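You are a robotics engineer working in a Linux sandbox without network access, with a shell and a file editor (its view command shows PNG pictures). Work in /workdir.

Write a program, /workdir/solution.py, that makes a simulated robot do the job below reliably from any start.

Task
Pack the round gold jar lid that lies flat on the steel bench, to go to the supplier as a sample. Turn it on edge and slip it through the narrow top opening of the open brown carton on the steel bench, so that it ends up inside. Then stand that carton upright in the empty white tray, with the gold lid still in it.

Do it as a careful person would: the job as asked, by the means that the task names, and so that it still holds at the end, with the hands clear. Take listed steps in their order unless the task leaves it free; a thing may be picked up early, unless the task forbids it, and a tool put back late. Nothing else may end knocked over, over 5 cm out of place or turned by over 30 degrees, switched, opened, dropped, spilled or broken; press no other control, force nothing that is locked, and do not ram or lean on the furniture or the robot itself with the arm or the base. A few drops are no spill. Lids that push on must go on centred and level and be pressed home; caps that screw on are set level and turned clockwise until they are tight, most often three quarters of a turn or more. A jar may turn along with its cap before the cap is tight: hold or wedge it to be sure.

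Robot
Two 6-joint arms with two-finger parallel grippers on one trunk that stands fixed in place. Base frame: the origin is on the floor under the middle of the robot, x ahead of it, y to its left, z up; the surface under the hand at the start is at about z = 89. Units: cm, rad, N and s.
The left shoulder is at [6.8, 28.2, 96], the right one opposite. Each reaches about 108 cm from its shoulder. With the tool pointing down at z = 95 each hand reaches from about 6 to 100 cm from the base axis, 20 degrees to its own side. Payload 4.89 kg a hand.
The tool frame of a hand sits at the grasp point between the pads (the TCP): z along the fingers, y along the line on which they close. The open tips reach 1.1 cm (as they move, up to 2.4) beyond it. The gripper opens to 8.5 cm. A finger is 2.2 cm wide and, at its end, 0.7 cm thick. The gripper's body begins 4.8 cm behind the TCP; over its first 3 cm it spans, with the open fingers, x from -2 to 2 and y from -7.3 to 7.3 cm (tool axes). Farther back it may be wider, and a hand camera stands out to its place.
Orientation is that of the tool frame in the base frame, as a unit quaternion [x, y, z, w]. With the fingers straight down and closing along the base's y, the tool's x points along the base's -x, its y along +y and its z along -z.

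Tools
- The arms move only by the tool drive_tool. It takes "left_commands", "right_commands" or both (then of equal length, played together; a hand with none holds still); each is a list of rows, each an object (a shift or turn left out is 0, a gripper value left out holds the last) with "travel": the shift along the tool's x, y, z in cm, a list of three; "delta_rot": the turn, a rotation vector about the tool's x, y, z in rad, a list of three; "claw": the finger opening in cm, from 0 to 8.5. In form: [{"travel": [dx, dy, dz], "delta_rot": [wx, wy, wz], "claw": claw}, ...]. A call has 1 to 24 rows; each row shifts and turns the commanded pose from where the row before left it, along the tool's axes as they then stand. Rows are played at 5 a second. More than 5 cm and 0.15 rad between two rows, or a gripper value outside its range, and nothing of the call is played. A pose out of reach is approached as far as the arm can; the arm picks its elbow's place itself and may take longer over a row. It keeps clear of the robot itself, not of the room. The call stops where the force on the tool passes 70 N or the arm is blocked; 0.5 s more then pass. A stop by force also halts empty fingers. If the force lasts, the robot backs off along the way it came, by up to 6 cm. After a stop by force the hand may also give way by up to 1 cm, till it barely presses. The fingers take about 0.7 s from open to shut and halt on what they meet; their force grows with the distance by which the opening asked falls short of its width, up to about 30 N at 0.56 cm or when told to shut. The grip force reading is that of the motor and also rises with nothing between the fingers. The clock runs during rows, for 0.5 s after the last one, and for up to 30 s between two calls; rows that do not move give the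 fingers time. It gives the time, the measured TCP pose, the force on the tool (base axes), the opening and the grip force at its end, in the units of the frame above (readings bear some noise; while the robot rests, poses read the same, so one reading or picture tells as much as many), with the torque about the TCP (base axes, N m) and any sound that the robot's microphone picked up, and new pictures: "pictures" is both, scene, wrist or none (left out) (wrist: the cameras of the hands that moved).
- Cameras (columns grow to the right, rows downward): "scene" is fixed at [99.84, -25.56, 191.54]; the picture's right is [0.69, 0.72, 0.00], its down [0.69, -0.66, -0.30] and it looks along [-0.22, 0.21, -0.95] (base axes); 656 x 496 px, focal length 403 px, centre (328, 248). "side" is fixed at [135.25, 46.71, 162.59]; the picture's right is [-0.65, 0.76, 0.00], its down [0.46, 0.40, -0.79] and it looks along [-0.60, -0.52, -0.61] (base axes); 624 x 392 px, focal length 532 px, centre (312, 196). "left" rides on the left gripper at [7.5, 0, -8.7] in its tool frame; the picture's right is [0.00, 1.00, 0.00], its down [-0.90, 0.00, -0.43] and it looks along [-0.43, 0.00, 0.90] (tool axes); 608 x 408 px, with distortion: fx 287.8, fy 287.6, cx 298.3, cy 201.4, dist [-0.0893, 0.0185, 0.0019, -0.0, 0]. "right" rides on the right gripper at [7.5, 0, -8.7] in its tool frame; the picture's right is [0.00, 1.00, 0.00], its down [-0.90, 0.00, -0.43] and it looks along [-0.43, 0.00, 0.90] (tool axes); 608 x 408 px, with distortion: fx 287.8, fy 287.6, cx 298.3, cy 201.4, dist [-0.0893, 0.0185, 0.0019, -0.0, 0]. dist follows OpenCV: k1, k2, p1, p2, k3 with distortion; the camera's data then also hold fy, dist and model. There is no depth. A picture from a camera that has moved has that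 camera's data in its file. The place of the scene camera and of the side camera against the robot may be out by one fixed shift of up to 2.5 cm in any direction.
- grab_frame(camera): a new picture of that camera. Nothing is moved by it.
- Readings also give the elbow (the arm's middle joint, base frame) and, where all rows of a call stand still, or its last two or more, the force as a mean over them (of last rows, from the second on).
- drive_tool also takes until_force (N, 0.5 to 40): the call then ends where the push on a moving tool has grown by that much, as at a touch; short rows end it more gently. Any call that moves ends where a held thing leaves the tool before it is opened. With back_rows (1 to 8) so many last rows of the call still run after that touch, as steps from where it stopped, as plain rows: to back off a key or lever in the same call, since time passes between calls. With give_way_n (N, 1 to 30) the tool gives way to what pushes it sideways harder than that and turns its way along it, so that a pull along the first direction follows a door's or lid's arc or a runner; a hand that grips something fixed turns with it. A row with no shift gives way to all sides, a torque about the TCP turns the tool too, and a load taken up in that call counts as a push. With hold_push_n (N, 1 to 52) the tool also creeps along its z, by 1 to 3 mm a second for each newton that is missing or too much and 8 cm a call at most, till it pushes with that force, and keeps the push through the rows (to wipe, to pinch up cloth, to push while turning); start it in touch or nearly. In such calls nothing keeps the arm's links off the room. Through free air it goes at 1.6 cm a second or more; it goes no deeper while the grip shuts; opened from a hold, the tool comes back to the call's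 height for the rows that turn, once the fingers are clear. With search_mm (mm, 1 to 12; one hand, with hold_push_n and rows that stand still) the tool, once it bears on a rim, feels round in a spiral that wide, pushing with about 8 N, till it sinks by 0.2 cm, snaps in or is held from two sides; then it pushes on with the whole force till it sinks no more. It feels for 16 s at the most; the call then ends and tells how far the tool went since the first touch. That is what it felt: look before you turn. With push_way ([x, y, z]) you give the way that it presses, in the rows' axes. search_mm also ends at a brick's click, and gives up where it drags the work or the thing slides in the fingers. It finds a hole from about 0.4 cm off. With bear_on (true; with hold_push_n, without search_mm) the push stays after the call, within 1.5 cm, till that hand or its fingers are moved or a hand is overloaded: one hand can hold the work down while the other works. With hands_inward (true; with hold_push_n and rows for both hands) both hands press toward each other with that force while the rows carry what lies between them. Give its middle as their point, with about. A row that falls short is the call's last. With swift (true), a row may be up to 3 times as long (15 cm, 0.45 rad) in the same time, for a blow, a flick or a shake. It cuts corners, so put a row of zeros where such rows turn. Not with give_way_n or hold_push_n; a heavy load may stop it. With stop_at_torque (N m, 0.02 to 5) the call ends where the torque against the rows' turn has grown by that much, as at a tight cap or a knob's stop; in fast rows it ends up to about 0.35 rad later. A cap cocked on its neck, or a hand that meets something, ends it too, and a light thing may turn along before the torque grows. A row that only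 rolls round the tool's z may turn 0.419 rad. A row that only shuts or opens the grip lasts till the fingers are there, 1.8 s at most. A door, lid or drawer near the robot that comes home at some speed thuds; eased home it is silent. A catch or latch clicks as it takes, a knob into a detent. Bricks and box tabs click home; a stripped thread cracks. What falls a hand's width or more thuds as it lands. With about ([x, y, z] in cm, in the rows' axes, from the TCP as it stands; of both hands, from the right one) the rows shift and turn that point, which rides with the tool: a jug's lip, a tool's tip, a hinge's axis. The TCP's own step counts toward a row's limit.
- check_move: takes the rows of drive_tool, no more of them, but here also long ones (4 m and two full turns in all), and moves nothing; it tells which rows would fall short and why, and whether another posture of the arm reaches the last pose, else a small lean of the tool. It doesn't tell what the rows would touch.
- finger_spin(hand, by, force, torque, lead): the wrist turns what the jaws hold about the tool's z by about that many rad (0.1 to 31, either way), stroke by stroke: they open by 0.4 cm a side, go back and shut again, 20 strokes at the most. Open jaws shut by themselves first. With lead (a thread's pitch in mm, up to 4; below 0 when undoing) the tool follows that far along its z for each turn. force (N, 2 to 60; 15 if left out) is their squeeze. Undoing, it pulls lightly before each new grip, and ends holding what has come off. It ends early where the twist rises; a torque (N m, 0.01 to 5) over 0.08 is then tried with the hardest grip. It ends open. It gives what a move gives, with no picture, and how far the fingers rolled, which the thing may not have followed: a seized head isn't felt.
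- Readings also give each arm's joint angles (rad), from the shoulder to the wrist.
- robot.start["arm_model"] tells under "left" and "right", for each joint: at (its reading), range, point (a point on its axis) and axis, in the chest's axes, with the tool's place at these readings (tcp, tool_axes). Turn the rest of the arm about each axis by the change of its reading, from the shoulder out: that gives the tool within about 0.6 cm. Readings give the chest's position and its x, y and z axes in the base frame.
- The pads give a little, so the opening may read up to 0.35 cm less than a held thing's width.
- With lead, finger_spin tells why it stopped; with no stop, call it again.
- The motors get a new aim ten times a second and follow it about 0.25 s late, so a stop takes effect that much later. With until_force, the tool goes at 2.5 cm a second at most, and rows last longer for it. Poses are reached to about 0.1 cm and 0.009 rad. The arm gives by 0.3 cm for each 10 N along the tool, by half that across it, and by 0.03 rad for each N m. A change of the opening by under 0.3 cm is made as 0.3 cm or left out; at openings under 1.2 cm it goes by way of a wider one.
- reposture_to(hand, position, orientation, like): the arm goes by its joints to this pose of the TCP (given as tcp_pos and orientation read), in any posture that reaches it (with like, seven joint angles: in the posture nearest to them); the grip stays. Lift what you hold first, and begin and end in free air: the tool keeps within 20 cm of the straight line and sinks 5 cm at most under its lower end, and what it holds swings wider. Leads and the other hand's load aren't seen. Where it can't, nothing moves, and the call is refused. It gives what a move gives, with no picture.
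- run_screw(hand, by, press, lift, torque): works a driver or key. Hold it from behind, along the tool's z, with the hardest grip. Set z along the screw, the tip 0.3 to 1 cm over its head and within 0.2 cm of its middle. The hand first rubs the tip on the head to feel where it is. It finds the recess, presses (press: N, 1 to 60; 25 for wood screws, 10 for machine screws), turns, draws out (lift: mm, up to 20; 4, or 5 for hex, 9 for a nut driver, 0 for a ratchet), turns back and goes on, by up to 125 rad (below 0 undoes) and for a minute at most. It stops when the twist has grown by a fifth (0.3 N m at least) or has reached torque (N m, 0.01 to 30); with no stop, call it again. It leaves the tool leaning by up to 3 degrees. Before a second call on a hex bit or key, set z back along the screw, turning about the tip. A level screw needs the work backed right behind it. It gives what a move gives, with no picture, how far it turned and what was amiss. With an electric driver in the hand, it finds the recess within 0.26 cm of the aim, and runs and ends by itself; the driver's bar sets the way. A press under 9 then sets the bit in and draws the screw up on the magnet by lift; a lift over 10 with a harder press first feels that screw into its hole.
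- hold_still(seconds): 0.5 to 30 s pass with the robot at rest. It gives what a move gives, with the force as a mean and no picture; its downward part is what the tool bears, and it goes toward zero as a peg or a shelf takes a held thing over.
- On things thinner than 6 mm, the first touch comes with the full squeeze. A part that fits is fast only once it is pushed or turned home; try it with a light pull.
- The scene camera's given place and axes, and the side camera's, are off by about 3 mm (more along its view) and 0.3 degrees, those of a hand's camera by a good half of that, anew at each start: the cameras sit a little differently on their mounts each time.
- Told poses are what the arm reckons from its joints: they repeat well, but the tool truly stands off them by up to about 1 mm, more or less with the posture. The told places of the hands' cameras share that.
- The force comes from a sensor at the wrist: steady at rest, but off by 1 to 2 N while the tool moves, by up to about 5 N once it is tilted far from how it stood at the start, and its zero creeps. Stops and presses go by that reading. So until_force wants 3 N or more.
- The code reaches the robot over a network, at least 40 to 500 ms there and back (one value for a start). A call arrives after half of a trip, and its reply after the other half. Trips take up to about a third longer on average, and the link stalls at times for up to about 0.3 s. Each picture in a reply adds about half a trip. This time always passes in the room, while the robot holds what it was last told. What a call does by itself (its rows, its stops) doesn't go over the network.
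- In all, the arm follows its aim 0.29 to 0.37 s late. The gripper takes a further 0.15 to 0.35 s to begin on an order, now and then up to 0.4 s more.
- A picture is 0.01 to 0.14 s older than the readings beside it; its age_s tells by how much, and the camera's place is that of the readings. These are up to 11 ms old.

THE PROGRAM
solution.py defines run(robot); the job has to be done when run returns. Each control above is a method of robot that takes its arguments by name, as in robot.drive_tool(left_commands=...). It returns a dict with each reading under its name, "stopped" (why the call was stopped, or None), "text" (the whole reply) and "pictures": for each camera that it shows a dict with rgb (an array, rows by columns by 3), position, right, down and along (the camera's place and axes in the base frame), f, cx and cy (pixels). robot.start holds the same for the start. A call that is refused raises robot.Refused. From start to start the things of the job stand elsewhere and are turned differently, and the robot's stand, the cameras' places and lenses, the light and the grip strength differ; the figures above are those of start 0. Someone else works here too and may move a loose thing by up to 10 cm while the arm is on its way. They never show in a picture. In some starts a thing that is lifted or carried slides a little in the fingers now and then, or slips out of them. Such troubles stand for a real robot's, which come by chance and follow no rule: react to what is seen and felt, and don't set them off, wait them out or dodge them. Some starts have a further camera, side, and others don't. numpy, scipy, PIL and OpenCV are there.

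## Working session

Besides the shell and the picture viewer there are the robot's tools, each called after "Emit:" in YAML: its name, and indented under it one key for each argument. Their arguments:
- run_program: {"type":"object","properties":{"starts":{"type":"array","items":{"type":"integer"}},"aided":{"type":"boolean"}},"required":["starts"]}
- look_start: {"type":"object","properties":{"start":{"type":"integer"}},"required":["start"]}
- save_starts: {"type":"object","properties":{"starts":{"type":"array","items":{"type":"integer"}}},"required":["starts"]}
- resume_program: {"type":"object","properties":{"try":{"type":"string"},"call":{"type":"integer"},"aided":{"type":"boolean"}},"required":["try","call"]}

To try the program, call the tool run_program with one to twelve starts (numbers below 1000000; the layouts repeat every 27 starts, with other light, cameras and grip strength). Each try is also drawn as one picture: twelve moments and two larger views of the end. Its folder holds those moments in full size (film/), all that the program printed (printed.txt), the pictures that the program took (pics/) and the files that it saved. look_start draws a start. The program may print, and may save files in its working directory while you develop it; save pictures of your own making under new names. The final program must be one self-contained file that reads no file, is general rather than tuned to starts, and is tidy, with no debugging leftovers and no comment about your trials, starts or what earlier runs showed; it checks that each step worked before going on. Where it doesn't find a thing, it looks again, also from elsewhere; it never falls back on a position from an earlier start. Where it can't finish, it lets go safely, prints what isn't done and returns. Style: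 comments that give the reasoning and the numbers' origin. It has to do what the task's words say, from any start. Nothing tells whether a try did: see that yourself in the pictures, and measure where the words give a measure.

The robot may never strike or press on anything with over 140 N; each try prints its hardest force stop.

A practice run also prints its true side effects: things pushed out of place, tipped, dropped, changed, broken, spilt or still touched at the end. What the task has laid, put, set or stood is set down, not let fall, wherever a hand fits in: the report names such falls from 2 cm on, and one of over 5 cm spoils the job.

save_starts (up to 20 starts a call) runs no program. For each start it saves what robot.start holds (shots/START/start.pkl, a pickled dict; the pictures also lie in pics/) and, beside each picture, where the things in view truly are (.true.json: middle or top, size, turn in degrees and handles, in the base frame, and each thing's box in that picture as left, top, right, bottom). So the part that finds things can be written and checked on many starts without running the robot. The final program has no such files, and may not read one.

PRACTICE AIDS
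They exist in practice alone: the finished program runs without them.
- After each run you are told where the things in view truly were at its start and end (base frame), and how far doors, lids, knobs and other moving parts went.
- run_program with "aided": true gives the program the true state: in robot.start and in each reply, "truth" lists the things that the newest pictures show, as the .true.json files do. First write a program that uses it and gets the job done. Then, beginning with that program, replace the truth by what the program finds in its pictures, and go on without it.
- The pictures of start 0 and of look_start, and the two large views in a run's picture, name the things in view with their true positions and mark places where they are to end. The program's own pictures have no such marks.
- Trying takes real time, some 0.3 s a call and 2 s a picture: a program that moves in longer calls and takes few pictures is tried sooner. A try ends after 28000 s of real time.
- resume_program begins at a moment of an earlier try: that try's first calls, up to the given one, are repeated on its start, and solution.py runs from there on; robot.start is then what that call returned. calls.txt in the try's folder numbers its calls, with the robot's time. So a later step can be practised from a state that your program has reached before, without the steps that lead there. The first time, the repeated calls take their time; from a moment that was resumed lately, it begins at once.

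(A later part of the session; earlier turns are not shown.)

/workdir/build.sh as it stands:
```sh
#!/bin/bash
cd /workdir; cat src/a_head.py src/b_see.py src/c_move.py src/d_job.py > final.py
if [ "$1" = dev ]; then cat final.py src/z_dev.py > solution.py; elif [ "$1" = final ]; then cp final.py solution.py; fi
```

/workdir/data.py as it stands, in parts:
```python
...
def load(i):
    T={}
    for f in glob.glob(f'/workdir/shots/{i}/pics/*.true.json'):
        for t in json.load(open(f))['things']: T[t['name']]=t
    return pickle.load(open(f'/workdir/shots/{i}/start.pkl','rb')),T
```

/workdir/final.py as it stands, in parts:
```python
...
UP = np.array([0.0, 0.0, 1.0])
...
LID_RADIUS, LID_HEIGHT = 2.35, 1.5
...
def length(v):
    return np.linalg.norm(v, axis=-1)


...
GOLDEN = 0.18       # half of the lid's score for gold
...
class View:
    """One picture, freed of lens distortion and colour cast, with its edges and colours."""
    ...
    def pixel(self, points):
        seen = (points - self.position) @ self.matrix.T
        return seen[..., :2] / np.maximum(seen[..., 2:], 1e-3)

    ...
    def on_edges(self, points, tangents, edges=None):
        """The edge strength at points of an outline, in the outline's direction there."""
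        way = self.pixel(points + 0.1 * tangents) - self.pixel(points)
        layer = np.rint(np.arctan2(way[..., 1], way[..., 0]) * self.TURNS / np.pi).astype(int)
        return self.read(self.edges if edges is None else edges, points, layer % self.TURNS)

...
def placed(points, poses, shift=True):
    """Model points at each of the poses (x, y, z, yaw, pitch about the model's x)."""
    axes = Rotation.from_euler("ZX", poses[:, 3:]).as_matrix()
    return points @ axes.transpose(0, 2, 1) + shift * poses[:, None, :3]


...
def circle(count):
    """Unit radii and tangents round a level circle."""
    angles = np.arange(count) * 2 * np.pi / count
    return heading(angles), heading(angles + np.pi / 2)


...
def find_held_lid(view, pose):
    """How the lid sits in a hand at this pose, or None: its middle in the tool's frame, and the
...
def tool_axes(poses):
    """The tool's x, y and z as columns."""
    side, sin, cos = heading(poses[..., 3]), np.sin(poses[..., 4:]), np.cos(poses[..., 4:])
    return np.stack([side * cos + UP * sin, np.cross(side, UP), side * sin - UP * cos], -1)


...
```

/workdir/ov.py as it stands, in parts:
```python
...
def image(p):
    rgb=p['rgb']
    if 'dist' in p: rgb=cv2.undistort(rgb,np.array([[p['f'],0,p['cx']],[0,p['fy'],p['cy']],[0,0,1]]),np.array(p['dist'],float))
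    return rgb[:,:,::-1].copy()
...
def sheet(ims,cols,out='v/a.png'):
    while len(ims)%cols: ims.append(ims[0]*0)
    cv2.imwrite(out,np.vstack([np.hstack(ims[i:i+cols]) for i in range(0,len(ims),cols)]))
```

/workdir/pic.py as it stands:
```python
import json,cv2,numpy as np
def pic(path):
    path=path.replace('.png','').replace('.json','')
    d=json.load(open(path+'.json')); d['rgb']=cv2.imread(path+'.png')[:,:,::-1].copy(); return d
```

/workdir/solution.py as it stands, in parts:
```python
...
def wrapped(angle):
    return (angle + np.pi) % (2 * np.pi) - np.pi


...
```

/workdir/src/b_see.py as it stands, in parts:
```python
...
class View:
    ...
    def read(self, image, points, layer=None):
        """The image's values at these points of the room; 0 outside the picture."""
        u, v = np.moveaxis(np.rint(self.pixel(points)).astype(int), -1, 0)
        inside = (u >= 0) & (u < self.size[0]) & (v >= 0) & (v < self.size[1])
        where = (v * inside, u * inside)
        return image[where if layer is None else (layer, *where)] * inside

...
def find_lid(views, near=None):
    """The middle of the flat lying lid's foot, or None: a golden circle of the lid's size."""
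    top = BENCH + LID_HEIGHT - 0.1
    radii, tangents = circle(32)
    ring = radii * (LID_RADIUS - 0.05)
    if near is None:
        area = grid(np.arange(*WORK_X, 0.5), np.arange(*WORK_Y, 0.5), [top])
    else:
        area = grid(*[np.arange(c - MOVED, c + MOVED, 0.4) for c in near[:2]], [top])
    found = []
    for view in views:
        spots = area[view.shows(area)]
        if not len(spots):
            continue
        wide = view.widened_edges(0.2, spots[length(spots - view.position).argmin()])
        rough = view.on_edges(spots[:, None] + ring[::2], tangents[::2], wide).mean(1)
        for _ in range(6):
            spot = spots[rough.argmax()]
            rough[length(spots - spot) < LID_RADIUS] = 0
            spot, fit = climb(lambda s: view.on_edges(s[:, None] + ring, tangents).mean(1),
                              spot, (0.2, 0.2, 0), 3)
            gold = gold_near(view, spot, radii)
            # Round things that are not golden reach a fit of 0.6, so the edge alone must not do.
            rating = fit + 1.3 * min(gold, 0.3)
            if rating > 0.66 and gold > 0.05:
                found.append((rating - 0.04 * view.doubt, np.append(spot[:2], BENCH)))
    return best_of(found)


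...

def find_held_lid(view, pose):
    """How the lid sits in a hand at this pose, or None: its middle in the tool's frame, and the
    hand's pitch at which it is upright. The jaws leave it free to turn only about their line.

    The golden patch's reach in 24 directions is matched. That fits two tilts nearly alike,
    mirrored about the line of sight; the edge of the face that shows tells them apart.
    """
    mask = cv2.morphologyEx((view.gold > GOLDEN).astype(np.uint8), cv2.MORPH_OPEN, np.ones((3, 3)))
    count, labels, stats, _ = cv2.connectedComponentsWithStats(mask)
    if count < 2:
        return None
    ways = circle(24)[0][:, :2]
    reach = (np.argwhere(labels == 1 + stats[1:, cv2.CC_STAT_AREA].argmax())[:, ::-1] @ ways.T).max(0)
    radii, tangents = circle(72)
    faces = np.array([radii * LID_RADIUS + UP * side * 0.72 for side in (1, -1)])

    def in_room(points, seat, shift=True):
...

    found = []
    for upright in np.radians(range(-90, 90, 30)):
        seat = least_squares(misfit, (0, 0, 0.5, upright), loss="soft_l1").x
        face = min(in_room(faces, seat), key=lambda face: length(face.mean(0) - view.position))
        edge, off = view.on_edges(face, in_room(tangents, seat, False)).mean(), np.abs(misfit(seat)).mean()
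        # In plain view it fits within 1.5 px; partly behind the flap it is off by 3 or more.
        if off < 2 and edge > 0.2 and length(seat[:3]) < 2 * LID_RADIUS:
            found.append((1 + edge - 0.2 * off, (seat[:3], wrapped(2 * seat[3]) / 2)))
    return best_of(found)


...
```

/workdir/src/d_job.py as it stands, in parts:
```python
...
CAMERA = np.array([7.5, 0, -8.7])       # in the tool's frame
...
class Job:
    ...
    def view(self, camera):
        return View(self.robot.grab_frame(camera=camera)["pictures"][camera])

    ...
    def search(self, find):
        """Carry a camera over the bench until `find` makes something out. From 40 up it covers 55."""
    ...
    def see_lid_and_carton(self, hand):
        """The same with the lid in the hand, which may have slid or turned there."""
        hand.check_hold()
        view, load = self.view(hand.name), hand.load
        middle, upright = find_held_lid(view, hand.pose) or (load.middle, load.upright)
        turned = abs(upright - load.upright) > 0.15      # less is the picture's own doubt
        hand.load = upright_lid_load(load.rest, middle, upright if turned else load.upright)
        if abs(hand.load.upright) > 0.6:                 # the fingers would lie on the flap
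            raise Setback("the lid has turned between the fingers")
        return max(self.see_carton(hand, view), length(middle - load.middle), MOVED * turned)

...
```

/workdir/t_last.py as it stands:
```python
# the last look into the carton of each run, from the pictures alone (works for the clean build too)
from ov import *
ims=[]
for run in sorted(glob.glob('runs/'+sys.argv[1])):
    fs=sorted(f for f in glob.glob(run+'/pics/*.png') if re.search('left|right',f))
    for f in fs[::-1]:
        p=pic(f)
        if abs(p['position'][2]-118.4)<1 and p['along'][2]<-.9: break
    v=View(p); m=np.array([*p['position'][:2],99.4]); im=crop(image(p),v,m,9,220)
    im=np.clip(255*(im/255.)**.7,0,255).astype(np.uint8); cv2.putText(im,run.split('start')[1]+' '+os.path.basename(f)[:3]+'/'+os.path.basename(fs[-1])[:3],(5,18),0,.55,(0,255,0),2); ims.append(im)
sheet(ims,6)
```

Emit:
run_program:
  starts: [372,373,374,375,376,377,378,379,380,381,382,383]

```text
start 372: the program ran to its end; ended at 126 s after 72 calls; force stops 0; side effects: none; picture: runs/032_start372/film.png
truly, at the start (base frame, cm): lid middle [75.0, 23.3, 89.7], turned -90.0 degrees; box top [66.7, 27.7, 89.4], turned -175.0 degrees; soap box middle [66.7, 27.7, 94.0], turned -175.0 degrees; white drying tray top [83.2, -2.7, 89.4], turned 53.0 degrees; soap box flap middle [67.0, 24.2, 100.7], turned to 135.0 degrees (shut 0.0, open 135.0)
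truly, at the end (base frame, cm): lid middle [83.1, -2.9, 92.2], turned -174.0 degrees; box top [82.8, -3.0, 89.8], turned -174.0 degrees; soap box middle [82.8, -3.0, 94.4], turned -174.0 degrees; white drying tray top [83.2, -2.7, 89.4], turned 53.0 degrees; batch card middle [69.0, -36.0, 89.0], turned -87.0 degrees
truly, parts that move: soap box flap turns from 0 (shut) to 135 (open) degrees: 135 at the start, 135 to 135 on the way, 135 at the end; eleventh wire peg turns from 0 (shut) to 360 (open) degrees: -0 at the start, -0 to -0 on the way, -0 at the end; soap cutter handle turns from 0 (shut) to 74 (open) degrees: 74 at the start, 74 to 74 on the way, 74 at the end; tenth wire peg turns from 0 (shut) to 360 (open) degrees: -0 at the start, -0 to -0 on the way, -0 at the end
Done: the lid is in the carton, which stands in the tray.

start 373: the program ran to its end; ended at 101 s after 58 calls; force stops 0; side effects: none; picture: runs/032_start373/film.png
truly, at the start (base frame, cm): lid middle [61.8, 20.0, 89.7], turned -90.0 degrees; box top [54.9, 1.5, 89.4], turned 163.0 degrees; soap box middle [54.9, 1.5, 94.0], turned 163.0 degrees; white drying tray top [78.8, -30.8, 89.4], turned -98.0 degrees; soap box flap middle [53.9, -1.8, 100.7], turned to 135.0 degrees (shut 0.0, open 135.0); batch card middle [59.0, -36.0, 89.0], turned -87.0 degrees; drying tray middle [78.8, -30.8, 90.1], turned -98.0 degrees
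truly, at the end (base frame, cm): lid middle [79.5, -28.4, 92.2], turned 162.0 degrees; box top [79.3, -28.2, 89.8], turned 162.0 degrees; soap box middle [79.3, -28.2, 94.4], turned 162.0 degrees; white drying tray top [78.8, -30.8, 89.4], turned -98.0 degrees; soap box flap middle [78.3, -31.5, 101.1], turned to 135.0 degrees (shut 0.0, open 135.0); batch card middle [59.0, -36.0, 89.0], turned -87.0 degrees; soap cutter handle middle [91.5, 50.0, 104.9], turned to 74.0 degrees (shut 0.0, open 74.0)
truly, parts that move: soap box flap turns from 0 (shut) to 135 (open) degrees: 135 at the start, 135 to 135 on the way, 135 at the end; soap cutter handle turns from 0 (shut) to 74 (open) degrees: 74 at the start, 74 to 74 on the way, 74 at the end
Done: the lid is in the carton, which stands in the tray.

start 374: the program ran to its end; ended at 95 s after 59 calls; force stops 0; side effects: none; picture: runs/032_start374/film.png
truly, at the start (base frame, cm): lid middle [65.0, 28.5, 89.7], turned -90.0 degrees; box top [52.7, 29.0, 89.4], turned -151.0 degrees; soap box middle [52.7, 29.0, 94.0], turned -151.0 degrees; white drying tray top [79.1, -4.1, 89.4], turned 76.0 degrees; soap box flap middle [54.4, 26.0, 100.7], turned to 135.0 degrees (shut 0.0, open 135.0); soap cutter handle middle [91.4, 55.0, 104.9], turned to 74.0 degrees (shut 0.0, open 74.0)
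truly, at the end (base frame, cm): lid middle [80.5, -0.3, 92.2], turned -151.0 degrees; box top [79.6, -0.9, 89.8], turned -151.0 degrees; soap box middle [79.6, -0.9, 94.4], turned -151.0 degrees; white drying tray top [79.1, -4.1, 89.4], turned 76.0 degrees; batch card middle [59.0, -31.0, 89.0], turned -87.0 degrees
truly, parts that move: soap box flap turns from 0 (shut) to 135 (open) degrees: 135 at the start, 135 to 135 on the way, 135 at the end; soap cutter handle turns from 0 (shut) to 74 (open) degrees: 74 at the start, 74 to 74 on the way, 74 at the end; eleventh wire peg turns from 0 (shut) to 360 (open) degrees: -0 at the start, -0 to -0 on the way, -0 at the end; tenth wire peg turns from 0 (shut) to 360 (open) degrees: -0 at the start, -0 to -0 on the way, -0 at the end; ninth wire peg turns from 0 (shut) to 360 (open) degrees: 0 at the start, 0 to 0 on the way, 0 at the end
Done: the lid is in the carton, which stands in the tray.

start 375: the program ran to its end; ended at 104 s after 59 calls; force stops 0; side effects: none; picture: runs/032_start375/film.png
truly, at the start (base frame, cm): lid middle [65.0, 23.5, 89.7], turned -90.0 degrees; box top [48.6, 20.6, 89.4], turned -136.0 degrees; soap box middle [48.6, 20.6, 94.0], turned -136.0 degrees; white drying tray top [84.7, -31.3, 89.4], turned -3.0 degrees; soap box flap middle [51.0, 18.1, 100.7], turned to 135.0 degrees (shut 0.0, open 135.0); batch card middle [59.0, -36.0, 89.0], turned -87.0 degrees; soap cutter handle middle [91.4, 50.0, 104.9], turned to 74.0 degrees (shut 0.0, open 74.0)
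truly, at the end (base frame, cm): box top [81.1, -31.0, 89.8], turned -135.0 degrees; soap box middle [81.1, -31.0, 94.4], turned -135.0 degrees; white drying tray top [84.7, -31.3, 89.4], turned -4.0 degrees; batch card middle [59.0, -36.0, 89.0], turned -87.0 degrees; soap box flap middle [83.6, -33.4, 101.1], turned to 135.0 degrees (shut 0.0, open 135.0); soap cutter handle middle [91.4, 50.0, 104.9], turned to 74.0 degrees (shut 0.0, open 74.0)
truly, parts that move: soap box flap turns from 0 (shut) to 135 (open) degrees: 135 at the start, 135 to 135 on the way, 135 at the end; soap cutter handle turns from 0 (shut) to 74 (open) degrees: 74 at the start, 74 to 74 on the way, 74 at the end; eleventh wire peg turns from 0 (shut) to 360 (open) degrees: -0 at the start, -0 to -0 on the way, -0 at the end; tenth wire peg turns from 0 (shut) to 360 (open) degrees: -0 at the start, -0 to -0 on the way, -0 at the end; ninth wire peg turns from 0 (shut) to 360 (open) degrees: 0 at the start, 0 to 0 on the way, 0 at the end; eighth wire peg turns from 0 (shut) to 360 (open) degrees: -0 at the start, -0 to -0 on the way, -0 at the end; seventh wire peg turns from 0 (shut) to 360 (open) degrees: -0 at the start, -0 to -0 on the way, -0 at the end; sixth wire peg turns from 0 (shut) to 360 (open) degrees: 0 at the start, 0 to 0 on the way, 0 at the end
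Done: the lid is in the carton, which stands in the tray.

start 376: the program ran to its end; ended at 139 s after 60 calls; force stops 0; side effects: none; picture: runs/032_start376/film.png
truly, at the start (base frame, cm): lid middle [75.0, 16.7, 89.7], turned -90.0 degrees; box top [59.7, 5.5, 89.4], turned -113.0 degrees; soap box middle [59.7, 5.5, 94.0], turned -113.0 degrees; white drying tray top [96.6, -17.1, 89.4], turned 80.0 degrees; soap box flap middle [62.9, 4.1, 100.7], turned to 135.0 degrees (shut 0.0, open 135.0); batch card middle [69.0, -36.0, 89.0], turned -87.0 degrees; drying tray middle [96.6, -17.1, 90.1], turned 80.0 degrees
truly, at the end (base frame, cm): lid middle [96.9, -13.1, 92.2], turned -115.0 degrees; box top [96.9, -13.9, 89.8], turned -113.0 degrees; soap box middle [96.9, -13.9, 94.4], turned -113.0 degrees; white drying tray top [96.6, -17.1, 89.4], turned 80.0 degrees; batch card middle [69.0, -36.0, 89.0], turned -87.0 degrees
truly, parts that move: soap box flap turns from 0 (shut) to 135 (open) degrees: 135 at the start, 135 to 135 on the way, 135 at the end; soap cutter handle turns from 0 (shut) to 74 (open) degrees: 74 at the start, 74 to 74 on the way, 74 at the end
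Done: the lid is in the carton, which stands in the tray.

start 377: the program ran to its end; ended at 150 s after 80 calls; force stops 0; side effects: none; picture: runs/032_start377/film.png
truly, at the start (base frame, cm): lid middle [74.3, 15.0, 89.7], turned -90.0 degrees; box top [67.9, -15.6, 89.4], turned 138.0 degrees; soap box middle [67.9, -15.6, 94.0], turned 138.0 degrees; white drying tray top [98.5, -38.0, 89.4], turned -89.0 degrees; soap box flap middle [65.6, -18.2, 100.7], turned to 135.0 degrees (shut 0.0, open 135.0); batch card middle [64.0, -41.0, 89.0], turned -87.0 degrees
truly, at the end (base frame, cm): box top [97.7, -38.3, 89.8], turned -102.0 degrees; soap box middle [97.7, -38.3, 94.4], turned -102.0 degrees; white drying tray top [98.5, -38.0, 89.4], turned -89.0 degrees; batch card middle [64.0, -41.0, 89.0], turned -87.0 degrees
truly, parts that move: soap box flap turns from 0 (shut) to 135 (open) degrees: 135 at the start, 135 to 135 on the way, 135 at the end; eleventh wire peg turns from 0 (shut) to 360 (open) degrees: -0 at the start, -0 to -0 on the way, -0 at the end; tenth wire peg turns from 0 (shut) to 360 (open) degrees: -0 at the start, -0 to -0 on the way, -0 at the end; soap cutter handle turns from 0 (shut) to 74 (open) degrees: 74 at the start, 74 to 74 on the way, 74 at the end; ninth wire peg turns from 0 (shut) to 360 (open) degrees: 0 at the start, 0 to 0 on the way, 0 at the end; eighth wire peg turns from 0 (shut) to 360 (open) degrees: -0 at the start, -0 to -0 on the way, -0 at the end; seventh wire peg turns from 0 (shut) to 360 (open) degrees: -0 at the start, -0 to -0 on the way, -0 at the end; sixth wire peg turns from 0 (shut) to 360 (open) degrees: 0 at the start, 0 to 0 on the way, 0 at the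 end
Done: the lid is in the carton, which stands in the tray.

start 378: the program ran to its end; ended at 300 s after 162 calls; force stops 0; side effects: none; picture: runs/032_start378/film.png
truly, at the start (base frame, cm): lid middle [78.9, 20.0, 89.7], turned -90.0 degrees; box top [84.3, 10.1, 89.4], turned 89.0 degrees; soap box middle [84.3, 10.1, 94.0], turned 89.0 degrees; white drying tray top [96.0, -18.8, 89.4], turned -19.0 degrees; batch card middle [69.0, -36.0, 89.0], turned -87.0 degrees; soap box flap middle [80.8, 10.1, 100.7], turned to 135.0 degrees (shut 0.0, open 135.0)
truly, at the end (base frame, cm): lid middle [89.0, -11.0, 92.2], turned -141.0 degrees; box top [88.2, -11.6, 89.8], turned -141.0 degrees; soap box middle [88.2, -11.6, 94.4], turned -141.0 degrees; white drying tray top [96.0, -18.8, 89.4], turned -19.0 degrees; batch card middle [69.0, -36.0, 89.0], turned -87.0 degrees
truly, parts that move: soap box flap turns from 0 (shut) to 135 (open) degrees: 135 at the start, 135 to 135.1 on the way, 135.1 at the end; eleventh wire peg turns from 0 (shut) to 360 (open) degrees: -0 at the start, -0 to -0 on the way, -0 at the end; tenth wire peg turns from 0 (shut) to 360 (open) degrees: -0 at the start, -0 to -0 on the way, -0 at the end; soap cutter handle turns from 0 (shut) to 74 (open) degrees: 74 at the start, 74 to 74 on the way, 74 at the end; ninth wire peg turns from 0 (shut) to 360 (open) degrees: 0 at the start, 0 to 0 on the way, 0 at the end; eighth wire peg turns from 0 (shut) to 360 (open) degrees: -0 at the start, -0 to -0 on the way, -0 at the end; seventh wire peg turns from 0 (shut) to 360 (open) degrees: -0 at the start, -0 to -0 on the way, -0 at the end; sixth wire peg turns from 0 (shut) to 360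 (open) degrees: 0 at the start, 0 to 0 on the way, 0 at the end
Setback: the lid is not between the fingers
Setback: the lid has turned between the fingers
Setback: the lid is not between the fingers
Done: the lid is in the carton, which stands in the tray.

start 379: the program ran to its end; ended at 105 s after 61 calls; force stops 0; side effects: none; picture: runs/032_start379/film.png
truly, at the start (base frame, cm): lid middle [70.0, 21.9, 89.7], turned -90.0 degrees; box top [53.8, 11.5, 89.4], turned 84.0 degrees; soap box middle [53.8, 11.5, 94.0], turned 84.0 degrees; white drying tray top [84.5, -10.8, 89.4], turned -86.0 degrees; soap box flap middle [50.3, 11.9, 100.7], turned to 135.0 degrees (shut 0.0, open 135.0); batch card middle [64.0, -31.0, 89.0], turned -87.0 degrees
truly, at the end (base frame, cm): lid middle [84.8, -13.4, 92.2], turned -118.0 degrees; box top [84.4, -14.3, 89.8], turned 64.0 degrees; soap box middle [84.4, -14.3, 94.4], turned 64.0 degrees; white drying tray top [84.5, -10.8, 89.4], turned -86.0 degrees; batch card middle [64.0, -31.0, 89.0], turned -87.0 degrees
truly, parts that move: soap box flap turns from 0 (shut) to 135 (open) degrees: 135 at the start, 135 to 135 on the way, 135 at the end; eleventh wire peg turns from 0 (shut) to 360 (open) degrees: -0 at the start, -0 to -0 on the way, -0 at the end; tenth wire peg turns from 0 (shut) to 360 (open) degrees: -0 at the start, -0 to -0 on the way, -0 at the end; soap cutter handle turns from 0 (shut) to 74 (open) degrees: 74 at the start, 74 to 74 on the way, 74 at the end; ninth wire peg turns from 0 (shut) to 360 (open) degrees: 0 at the start, 0 to 0 on the way, 0 at the end; eighth wire peg turns from 0 (shut) to 360 (open) degrees: -0 at the start, -0 to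 -0 on the way, -0 at the end; seventh wire peg turns from 0 (shut) to 360 (open) degrees: -0 at the start, -0 to -0 on the way, -0 at the end; sixth wire peg turns from 0 (shut) to 360 (open) degrees: 0 at the start, 0 to 0 on the way, 0 at the end
Done: the lid is in the carton, which stands in the tray.

start 380: the program ran to its end; ended at 148 s after 84 calls; force stops 0; side effects: none; picture: runs/032_start380/film.png
truly, at the start (base frame, cm): lid middle [61.7, 15.0, 89.7], turned -90.0 degrees; box top [59.1, 1.7, 89.4], turned 94.0 degrees; soap box middle [59.1, 1.7, 94.0], turned 94.0 degrees; white drying tray top [82.7, -34.9, 89.4], turned -95.0 degrees; soap box flap middle [55.6, 1.4, 100.7], turned to 135.0 degrees (shut 0.0, open 135.0); batch card middle [59.0, -41.0, 89.0], turned -87.0 degrees; drying tray middle [82.7, -34.9, 90.1], turned -95.0 degrees
truly, at the end (base frame, cm): lid middle [82.3, -36.4, 92.2], turned 156.0 degrees; box top [82.6, -36.4, 89.8], turned 95.0 degrees; soap box middle [82.6, -36.4, 94.4], turned 95.0 degrees; white drying tray top [82.7, -34.9, 89.4], turned -95.0 degrees; soap box flap middle [79.1, -36.7, 101.1], turned to 135.0 degrees (shut 0.0, open 135.0); batch card middle [59.0, -41.0, 89.0], turned -87.0 degrees; soap cutter handle middle [91.5, 45.0, 104.9], turned to 74.0 degrees (shut 0.0, open 74.0)
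truly, parts that move: soap box flap turns from 0 (shut) to 135 (open) degrees: 135 at the start, 135 to 135 on the way, 135 at the end; soap cutter handle turns from 0 (shut) to 74 (open) degrees: 74 at the start, 74 to 74 on the way, 74 at the end; eleventh wire peg turns from 0 (shut) to 360 (open) degrees: -0 at the start, -0 to -0 on the way, -0 at the end; tenth wire peg turns from 0 (shut) to 360 (open) degrees: -0 at the start, -0 to -0 on the way, -0 at the end; ninth wire peg turns from 0 (shut) to 360 (open) degrees: 0 at the start, 0 to 0 on the way, 0 at the end; eighth wire peg turns from 0 (shut) to 360 (open) degrees: -0 at the start, -0 to -0 on the way, -0 at the end
Setback: the lid is not between the fingers
Done: the lid is in the carton, which stands in the tray.

start 381: the program ran to its end; ended at 108 s after 62 calls; force stops 0; side effects: none; picture: runs/032_start381/film.png
truly, at the start (base frame, cm): lid middle [78.2, 25.0, 89.7], turned -90.0 degrees; box top [62.1, 6.0, 89.4], turned -122.0 degrees; soap box middle [62.1, 6.0, 94.0], turned -122.0 degrees; white drying tray top [96.6, -27.7, 89.4], turned -41.0 degrees; soap box flap middle [65.1, 4.2, 100.7], turned to 135.0 degrees (shut 0.0, open 135.0); batch card middle [69.0, -31.0, 89.0], turned -87.0 degrees
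truly, at the end (base frame, cm): lid middle [93.4, -25.2, 92.2], turned -121.0 degrees; box top [93.3, -25.7, 89.8], turned -121.0 degrees; soap box middle [93.3, -25.7, 94.4], turned -121.0 degrees; white drying tray top [96.6, -27.7, 89.4], turned -41.0 degrees; batch card middle [69.0, -31.0, 89.0], turned -87.0 degrees
truly, parts that move: soap box flap turns from 0 (shut) to 135 (open) degrees: 135 at the start, 135 to 135 on the way, 135 at the end; soap cutter handle turns from 0 (shut) to 74 (open) degrees: 74 at the start, 74 to 74 on the way, 74 at the end
Done: the lid is in the carton, which stands in the tray.

start 382: the program ran to its end; ended at 910 s after 479 calls; force stops 0; side effects: none; picture: runs/032_start382/film.png
truly, at the start (base frame, cm): lid middle [73.3, 15.0, 89.7], turned -90.0 degrees; box top [77.4, -7.8, 89.4], turned 41.0 degrees; soap box middle [77.4, -7.8, 94.0], turned 41.0 degrees; white drying tray top [91.0, -35.8, 89.4], turned 5.0 degrees; batch card middle [64.0, -41.0, 89.0], turned -87.0 degrees; soap box flap middle [75.1, -5.2, 100.7], turned to 135.0 degrees (shut 0.0, open 135.0); drying tray middle [91.0, -35.8, 90.1], turned 5.0 degrees
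truly, at the end (base frame, cm): box top [87.0, -36.1, 89.8], turned 60.0 degrees; soap box middle [87.0, -36.1, 94.4], turned 60.0 degrees; white drying tray top [91.0, -35.8, 89.4], turned 5.0 degrees; batch card middle [64.0, -41.0, 89.0], turned -87.0 degrees; soap box flap middle [84.0, -34.4, 101.1], turned to 135.0 degrees (shut 0.0, open 135.0)
truly, parts that move: soap box flap turns from 0 (shut) to 135 (open) degrees: 135 at the start, 135 to 135 on the way, 135 at the end; eleventh wire peg turns from 0 (shut) to 360 (open) degrees: -0 at the start, -0 to -0 on the way, -0 at the end; soap cutter handle turns from 0 (shut) to 74 (open) degrees: 74 at the start, 74 to 74 on the way, 74 at the end; tenth wire peg turns from 0 (shut) to 360 (open) degrees: -0 at the start, -0 to -0 on the way, -0 at the end; ninth wire peg turns from 0 (shut) to 360 (open) degrees: 0 at the start, 0 to 0 on the way, 0 at the end; eighth wire peg turns from 0 (shut) to 360 (open) degrees: -0 at the start, -0 to -0 on the way, -0 at the end; seventh wire peg turns from 0 (shut) to 360 (open) degrees: -0 at the start, -0 to -0 on the way, -0 at the end; sixth wire peg turns from 0 (shut) to 360 (open) degrees: 0 at the start, 0 to 0 on the way, 0 at the end
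Setback: the lid has turned between the fingers
Setback: the lid has turned between the fingers
Setback: the lid has turned between the fingers
Setback: the lid has turned between the fingers
Setback: the lid has turned between the fingers
Setback: the lid has turned between the fingers
Setback: the lid has turned between the fingers
Setback: the lid has turned between the fingers
Setback: the lid has turned between the fingers
Setback: the lid has turned between the fingers
Done: the lid is in the carton, which stands in the tray.

start 383: the program ran to its end; ended at 127 s after 58 calls; force stops 0; side effects: none; picture: runs/032_start383/film.png
truly, at the start (base frame, cm): lid middle [70.0, 27.3, 89.7], turned -90.0 degrees; box top [63.3, 7.8, 89.4], turned 20.0 degrees; soap box middle [63.3, 7.8, 94.0], turned 20.0 degrees; white drying tray top [89.7, -22.7, 89.4], turned 173.0 degrees; soap box flap middle [62.1, 11.0, 100.7], turned to 135.0 degrees (shut 0.0, open 135.0); batch card middle [64.0, -36.0, 89.0], turned -87.0 degrees; drying tray middle [89.7, -22.7, 90.1], turned 173.0 degrees
truly, at the end (base frame, cm): lid middle [85.8, -23.2, 92.2], turned 27.0 degrees; box top [86.3, -22.8, 89.8], turned 20.0 degrees; soap box middle [86.3, -22.8, 94.4], turned 20.0 degrees; white drying tray top [89.7, -22.7, 89.4], turned 173.0 degrees; batch card middle [64.0, -36.0, 89.0], turned -87.0 degrees
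truly, parts that move: soap box flap turns from 0 (shut) to 135 (open) degrees: 135 at the start, 135 to 135 on the way, 135 at the end; eleventh wire peg turns from 0 (shut) to 360 (open) degrees: -0 at the start, -0 to -0 on the way, -0 at the end; soap cutter handle turns from 0 (shut) to 74 (open) degrees: 74 at the start, 74 to 74 on the way, 74 at the end
Done: the lid is in the carton, which stands in the tray.
```

```bash
cd /workdir && python3 t_last.py '032*' && cp v/a.png v/last.png && cat > t_382.py <<'E'
from ov import *
import json
from scipy.spatial.transform import Rotation
ims=[]
for f in sorted(glob.glob(sys.argv[1]+'/pics/*.png')):
    if not re.search('_(left|right).png',f): continue
    p=pic(f); v=View(p)
    R=np.array([p['right'],p['down'],p['along']]).T@np.array([[0,1,0],[-.9026,0,-.4305],[-.4305,0,.9026]])
    tcp=np.array(p['position'])-R@CAMERA; side=np.cross(UP,R[:,1]); fi=R[:,2]
    pose=np.array([*tcp,np.arctan2(side[1],side[0]),np.arctan2(fi@side,-fi[2])])
    if not 100<tcp[2]<106.5: continue
    r=find_held_lid(v,pose)
    if r is None: continue
    print(os.path.basename(f),pose.round(2),r[0].round(2),round(np.degrees(r[1])))
    ims.append(cv2.resize(image(p)[170:370,190:410],(198,180)))
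sheet(ims[:12],6)
E
python3 t_382.py runs/032_start382
```

```text
037_left.png [ 77.59  -7.72 105.24   2.29  -0.44] [0.19 0.01 0.41] -17
039_left.png [ 77.39  -7.82 104.6    2.29  -0.44] [0.17 0.01 0.41] -18
042_left.png [ 77.39  -7.82 104.61   2.29  -0.44] [0.16 0.01 0.43] -18
089_left.png [ 77.47  -7.67 105.21   2.29  -0.44] [ 0.31 -0.01  0.32] -16
091_left.png [ 77.49  -7.91 105.1    2.29  -0.27] [0.13 0.   0.44] -63
094_left.png [ 77.48  -7.95 105.13   2.29  -0.27] [0.11 0.   0.47] -63
135_left.png [ 77.57  -7.63 105.25   2.29  -0.44] [0.26 0.01 0.44] -16
138_left.png [ 77.37  -7.89 105.07   2.3   -0.28] [ 0.1  -0.    0.54] -63
141_left.png [ 77.38  -7.89 105.08   2.3   -0.28] [ 0.13 -0.01  0.51] -63
180_left.png [ 77.45  -7.77 105.29   2.29  -0.44] [ 0.53 -0.    0.23] -16
182_left.png [ 77.68  -8.09 105.1    2.29  -0.27] [ 0.36 -0.01  0.38] -64
185_left.png [ 77.67  -8.1  105.11   2.29  -0.27] [0.31 0.01 0.41] -64
225_left.png [ 77.57  -7.72 105.26   2.29  -0.44] [0.26 0.01 0.28] -38
228_left.png [ 77.57  -7.72 105.26   2.29  -0.44] [ 0.25 -0.    0.3 ] -36
267_left.png [ 77.44  -7.79 105.11   2.28  -0.43] [0.46 0.01 0.26] -14
269_left.png [ 77.62  -8.03 105.11   2.29  -0.25] [ 0.19 -0.01  0.32] -38
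272_left.png [ 77.63  -8.02 105.14   2.29  -0.25] [ 0.22 -0.    0.42] -63
310_left.png [ 77.58  -7.68 105.26   2.29  -0.44] [0.3  0.01 0.34] -13
312_left.png [ 77.56  -7.97 105.11   2.29  -0.22] [0.13 0.01 0.45] -63
315_left.png [ 77.57  -7.97 105.11   2.29  -0.22] [0.13 0.   0.44] -63
352_left.png [ 77.59  -7.67 105.15   2.28  -0.43] [0.1  0.   0.51] -63
354_left.png [ 77.42  -7.98 105.16   2.29  -0.28] [0.1  0.   0.51] -63
357_left.png [ 77.42  -7.98 105.17   2.29  -0.28] [0.08 0.01 0.54] -63
394_left.png [ 77.46  -7.66 105.27   2.28  -0.44] [ 0.06 -0.01  0.51] -63
397_left.png [ 77.45  -7.66 105.28   2.28  -0.44] [0.02 0.01 0.53] -63
434_left.png [ 77.54  -7.67 105.18   2.3   -0.44] [ 0.32 -0.01  0.29] -18
436_left.png [ 77.44  -7.99 104.56   2.3   -0.44] [ 0.34 -0.    0.28] -18
439_left.png [ 77.55  -7.93 105.22   2.3   -0.28] [ 0.21 -0.    0.38] -63
442_left.png [ 77.55  -7.94 105.22   2.3   -0.28] [0.22 0.01 0.36] -63
479_left.png [ 77.45  -7.7  105.21  -0.86   0.44] [-0.57  0.02  0.74] 24
481_left.png [ 77.55  -7.74 104.59  -0.85   0.44] [-0.58  0.04  0.75] 24
483_left.png [ 77.48  -7.81 101.65  -0.85   0.44] [-0.6   0.04  0.79] 21
```

View /workdir/v/last.png

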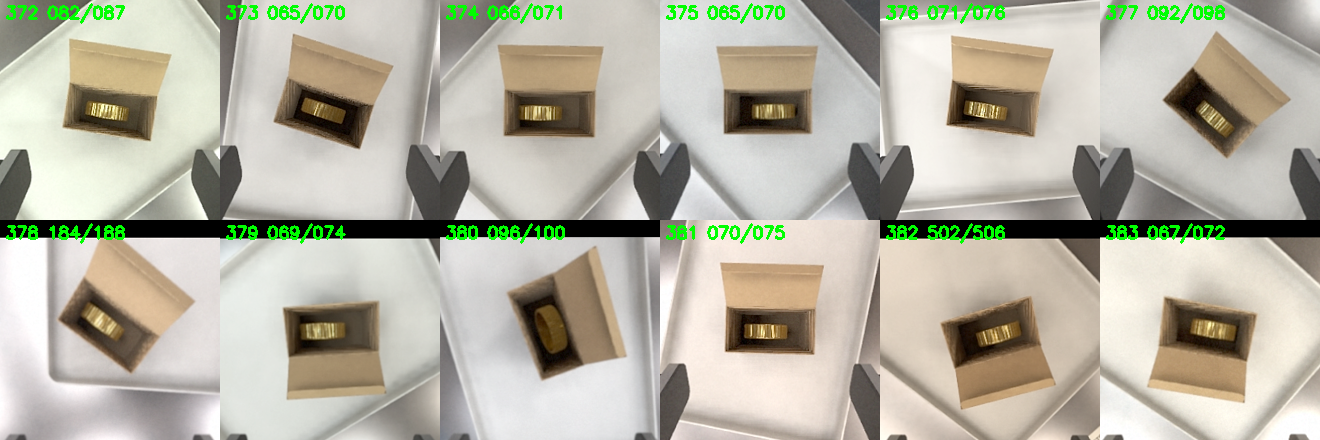

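View /workdir/v/a.png

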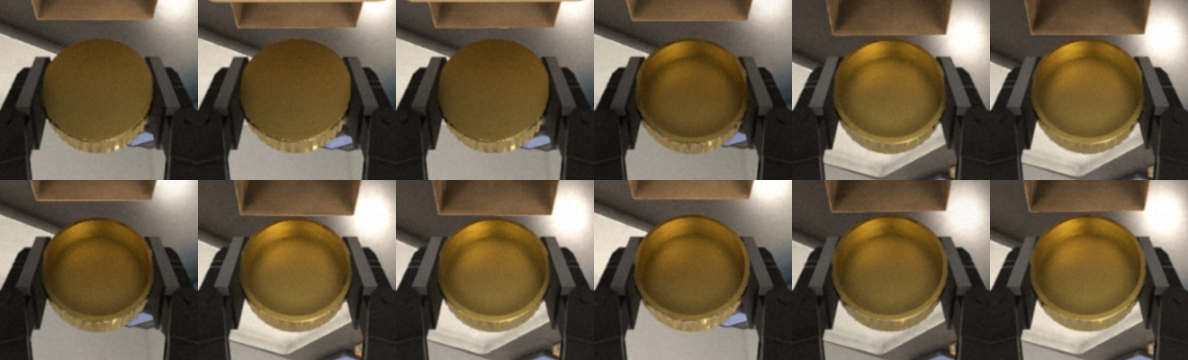

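```bash
cd /workdir && cat > t_ht.py <<'E'
# held-lid pictures: how well does the tilt "as gripped" fit, against the best free fit?
from ov import *
import json,pickle,multiprocessing as mp
def pose_of(p):
    R=np.array([p['right'],p['down'],p['along']]).T@np.array([[0,1,0],[-.9026,0,-.4305],[-.4305,0,.9026]])
    tcp=np.array(p['position'])-R@CAMERA; side=np.cross(UP,R[:,1]); fi=R[:,2]
    return np.array([*tcp,np.arctan2(side[1],side[0]),np.arctan2(fi@side,-fi[2])])
def one(f):
    p=pic(f); view=View(p); pose=pose_of(p); exp=0.44*round(pose[4]/0.44)
    mask = cv2.morphologyEx((view.gold > GOLDEN).astype(np.uint8), cv2.MORPH_OPEN, np.ones((3, 3)))
    count, labels, stats, _ = cv2.connectedComponentsWithStats(mask)
    if count<2 or stats[1:,4].max()<2500: return None
    ways = circle(24)[0][:, :2]
    reach = (np.argwhere(labels == 1 + stats[1:, cv2.CC_STAT_AREA].argmax())[:, ::-1] @ ways.T).max(0)
    radii, tangents = circle(72)
    faces = np.array([radii * LID_RADIUS + UP * side * 0.72 for side in (1, -1)])
    def in_room(points, seat, shift=True):
        lid = [*(pose[:3] + tool_axes(pose) @ seat[:3]), pose[3] + np.pi / 2, np.pi / 2 - pose[4] + seat[3]]
        return placed(points.reshape(-1, 3), np.array([lid]), shift)[0].reshape(points.shape)
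    misfit=lambda seat:(view.pixel(in_room(faces, seat)) @ ways.T).max((0, 1)) - reach
    def rate(seat):
        face = min(in_room(faces, seat), key=lambda face: length(face.mean(0) - view.position))
        return view.on_edges(face, in_room(tangents, seat, False)).mean(), np.abs(misfit(seat)).mean()
    fx=np.append(least_squares(lambda m:misfit(np.append(m,exp)),(0,0,.5),loss='soft_l1').x,exp)
    fr=[least_squares(misfit,(0,0,.5,u),loss='soft_l1').x for u in np.radians(range(-90,90,30))]
    r=find_held_lid(view,pose)
    return f,exp,fx,rate(fx),[(s,rate(s)) for s in fr],r
if __name__=='__main__':
    F=[]
    for run in sorted(glob.glob('runs/0[123][0-9]_*')):
        if int(run[5:8]) not in (18,19,20,24,25,26,30,32): continue
        for f in sorted(glob.glob(run+'/pics/*.png')):
            if not re.search('_(left|right).png',f) or not os.path.exists(f[:-3]+'json'): continue
            pose=pose_of(json.load(open(f[:-3]+'json')))
            if 100<pose[2]<106.5 and min(abs(pose[4]-a) for a in (0,.44,-.44))<.025: F.append(f)
    R=[r for r in mp.Pool(4).map(one,F) if r]; pickle.dump(R,open('ht.pkl','wb')); print(len(F),len(R))
E
time python3 t_ht.py && cat > t_ht2.py <<'E'
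import pickle,numpy as np
R=pickle.load(open('ht.pkl','rb'))
for e in (0,.44,-.44):
    S=[r for r in R if abs(r[1]-e)<.01]; ok=[r for r in S if r[5] and abs(r[5][1]-e)<=.15]
    print('pitch',e,'n',len(S),'none',sum(r[5] is None for r in S),'agree',len(ok),'fixed off pct',np.percentile([r[3][1] for r in ok],[50,90,100]).round(2) if ok else '','edge',np.percentile([r[3][0] for r in ok],[0,10,50]).round(2) if ok else '')
    for r in S:
        if r[5] and abs(r[5][1]-e)>.15:
            print('   ',r[0][5:].replace('/pics/',' ').replace('start','')[:-4],'says',round(np.degrees(r[5][1])),r[5][0].round(1),'| fixed edge,off',np.round(r[3],2),'least off',round(min(x[1][1] for x in r[4]),2))
E
python3 t_ht2.py
```

```text
327 224
pitch 0 n 180 none 4 agree 166 fixed off pct [0.53 0.85 1.46] edge [0.31 0.45 0.56]
    018_300 041_left says -10 [-1.3  0.1  2.3] | fixed edge,off [0.2  1.53] least off 0.54
    018_311 036_left says -52 [ 1.4 -0.2  0.1] | fixed edge,off [0.26 5.65] least off 1.44
    018_311 039_left says -58 [ 1.3 -0.3  0.2] | fixed edge,off [0.28 5.56] least off 1.4
    018_311 045_left says -54 [ 1.5 -0.2  0.1] | fixed edge,off [0.24 5.38] least off 0.85
    018_311 047_left says -45 [ 1.6 -0.2  0. ] | fixed edge,off [0.19 4.69] least off 0.55
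    020_223 077_left says -11 [ 0.1 -0.2 -0. ] | fixed edge,off [0.37 1.97] least off 0.5
    025_17 069_left says 9 [-0.3 -0.   0.3] | fixed edge,off [0.26 2.04] least off 0.59
    025_5 041_left says -16 [-0.1 -0.   2.4] | fixed edge,off [0.2  2.65] least off 0.66
    026_368 036_left says -22 [-1.  -0.1  2.3] | fixed edge,off [0.13 2.9 ] least off 0.55
    030_366 153_left says -63 [ 0.8  0.  -1.6] | fixed edge,off [0.33 2.18] least off 1.41
pitch 0.44 n 3 none 0 agree 3 fixed off pct [0.88 1.25 1.34] edge [0.18 0.18 0.2 ]
pitch -0.44 n 41 none 7 agree 20 fixed off pct [0.88 1.   1.12] edge [0.44 0.47 0.52]
    024_328 037_left says -63 [0.1 0.1 0.6] | fixed edge,off [0.47 0.94] least off 0.66
    024_328 040_left says -63 [0.1 0.1 0.6] | fixed edge,off [0.47 0.86] least off 0.57
    032_378 074_left says -63 [ 0.  -0.1  0.4] | fixed edge,off [0.43 0.94] least off 0.81
    032_378 077_left says -63 [ 0.  -0.1  0.4] | fixed edge,off [0.43 1.02] least off 0.85
    032_382 089_left says -16 [ 0.3 -0.   0.3] | fixed edge,off [0.5  1.08] least off 0.75
    032_382 135_left says -16 [0.3 0.  0.4] | fixed edge,off [0.52 1.07] least off 0.81
    032_382 180_left says -16 [ 0.5 -0.   0.2] | fixed edge,off [0.51 1.02] least off 0.68
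    032_382 225_left says -38 [0.3 0.  0.3] | fixed edge,off [0.5  1.38] least off 1.19
    032_382 228_left says -36 [ 0.2 -0.   0.3] | fixed edge,off [0.5  1.32] least off 1.09
    032_382 267_left says -14 [0.5 0.  0.3] | fixed edge,off [0.46 1.27] least off 0.89
    032_382 310_left says -13 [0.3 0.  0.3] | fixed edge,off [0.5  1.63] least off 1.29
    032_382 352_left says -63 [0.1 0.  0.5] | fixed edge,off [0.47 1.18] least off 0.91
    032_382 394_left says -63 [ 0.1 -0.   0.5] | fixed edge,off [0.45 1.45] least off 1.22
    032_382 397_left says -63 [0.  0.  0.5] | fixed edge,off [0.45 1.54] least off 1.35
real	0m45.868s
user	1m22.270s
sys	0m6.514s
```

```bash
cd /workdir && python3 - <<'E'
import pickle,numpy as np
R=pickle.load(open('ht.pkl','rb')); w=lambda a:((2*a+np.pi)%(2*np.pi)-np.pi)/2
rt=lambda x:x[0]-0.2*x[1]
out=[]
for r in R:
    c=[rt(x[1]) for x in r[4] if x[1][1]<2 and x[1][0]>.2 and abs(w(x[0][3])-r[1])>.15]
    if c: out.append((round(float(max(c)-rt(r[3])),2),r[1],r[0][5:].replace('/pics/',':').replace('start','').rsplit('_',1)[0]))
out.sort(reverse=True); print(out[:26])
E
```

```text
[(1.44, 0.0, '025_17:030'), (1.31, 0.0, '018_311:047'), (1.31, 0.0, '018_311:045'), (1.25, 0.0, '018_311:039'), (1.18, 0.0, '025_9:031'), (1.17, 0.0, '024_350:013'), (1.15, 0.0, '032_377:013'), (1.11, 0.0, '018_311:036'), (0.81, 0.0, '026_368:036'), (0.78, 0.0, '025_5:041'), (0.65, 0.0, '025_17:069'), (0.58, 0.0, '018_300:041'), (0.36, 0.0, '020_223:077'), (0.31, 0.0, '030_366:153'), (0.05, -0.44, '024_328:037'), (0.04, -0.44, '024_328:040'), (0.03, -0.44, '032_382:397'), (0.02, -0.44, '032_382:394'), (0.01, -0.44, '032_382:436'), (0.01, -0.44, '032_382:352'), (0.01, -0.44, '032_382:267'), (-0.01, -0.44, '032_382:310'), (-0.02, -0.44, '032_382:180'), (-0.02, -0.44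, '032_382:135'), (-0.02, -0.44, '032_378:077'), (-0.02, -0.44, '032_378:074')]
```

```bash
cd /workdir && python3 - <<'E'
p='src/b_see.py'; s=open(p).read()
def rep(a,b):
    global s
    assert s.count(a)==1,a; s=s.replace(a,b)
rep("def find_held_lid(view, pose):","def find_held_lid(view, pose, upright):")
rep("""    mirrored about the line of sight; the edge of the face that shows tells them apart.
""","""    mirrored about the line of sight; the edge of the face that shows tells them apart.
    Seen nearly face on, all tilts rate within 0.05 of each other, while a true turn gains 0.3
    or more. So `upright`, the pitch known so far, gets a head start of 0.2.
""")
rep("""    found = []
    for upright in np.radians(range(-90, 90, 30)):
        seat = least_squares(misfit, (0, 0, 0.5, upright), loss="soft_l1").x
""","""    fit = partial(least_squares, loss="soft_l1")
    unturned = np.append(fit(lambda middle: misfit(np.append(middle, upright)), (0, 0, 0.5)).x, upright)
    turned = [fit(misfit, (0, 0, 0.5, pitch)).x for pitch in np.radians(range(-90, 90, 30))]
    found = []
    for seat in (unturned, *turned):
""")
rep("""            found.append((1 + edge - 0.2 * off, (seat[:3], wrapped(2 * seat[3]) / 2)))
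""","""            rating = 1 + edge - 0.2 * off + 0.2 * (seat is unturned)
            found.append((rating, (seat[:3], wrapped(2 * seat[3]) / 2)))
""")
open(p,'w').write(s)
p='src/d_job.py'; s=open(p).read()
rep("find_held_lid(view, hand.pose) or","find_held_lid(view, hand.pose, load.upright) or")
open(p,'w').write(s)
E
./build.sh final && cp ht.pkl ht_old.pkl && sed -i 's/r=find_held_lid(view,pose)/r=find_held_lid(view,pose,exp)/' t_ht.py && python3 t_ht.py && python3 t_ht2.py | cut -c1-75 && python3 - <<'E'
import pickle,numpy as np
O={r[0]:r for r in pickle.load(open('ht_old.pkl','rb'))}
D=np.array([r[5][0]-O[r[0]][5][0] for r in pickle.load(open('ht.pkl','rb')) if r[5] and O[r[0]][5]])
print('change of the middle, max',np.abs(D).max(0).round(2),'rms',np.sqrt((D**2).mean(0)).round(2))
E
awk 'length($0)>116' solution.py; md5sum solution.py
```

```text
327 224
pitch 0 n 180 none 4 agree 166 fixed off pct [0.53 0.85 1.46] edge [0.31 0.
    018_300 041_left says -10 [-1.3  0.1  2.3] | fixed edge,off [0.2  1.53]
    018_311 036_left says -52 [ 1.4 -0.2  0.1] | fixed edge,off [0.26 5.65]
    018_311 039_left says -58 [ 1.3 -0.3  0.2] | fixed edge,off [0.28 5.56]
    018_311 045_left says -54 [ 1.5 -0.2  0.1] | fixed edge,off [0.24 5.38]
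    018_311 047_left says -45 [ 1.6 -0.2  0. ] | fixed edge,off [0.19 4.69]
    020_223 077_left says -11 [ 0.1 -0.2 -0. ] | fixed edge,off [0.37 1.97]
    025_17 069_left says 9 [-0.3 -0.   0.3] | fixed edge,off [0.26 2.04] le
    025_5 041_left says -16 [-0.1 -0.   2.4] | fixed edge,off [0.2  2.65] l
    026_368 036_left says -22 [-1.  -0.1  2.3] | fixed edge,off [0.13 2.9 ]
    030_366 153_left says -63 [ 0.8  0.  -1.6] | fixed edge,off [0.33 2.18]
pitch 0.44 n 3 none 0 agree 3 fixed off pct [0.88 1.25 1.34] edge [0.18 0.1
pitch -0.44 n 41 none 7 agree 34 fixed off pct [0.95 1.36 1.63] edge [0.43 
change of the middle, max [0.2  0.01 0.17] rms [0.06 0.   0.05]
75ce3c162cc3767e778f16a7ee08af5f  solution.py
```

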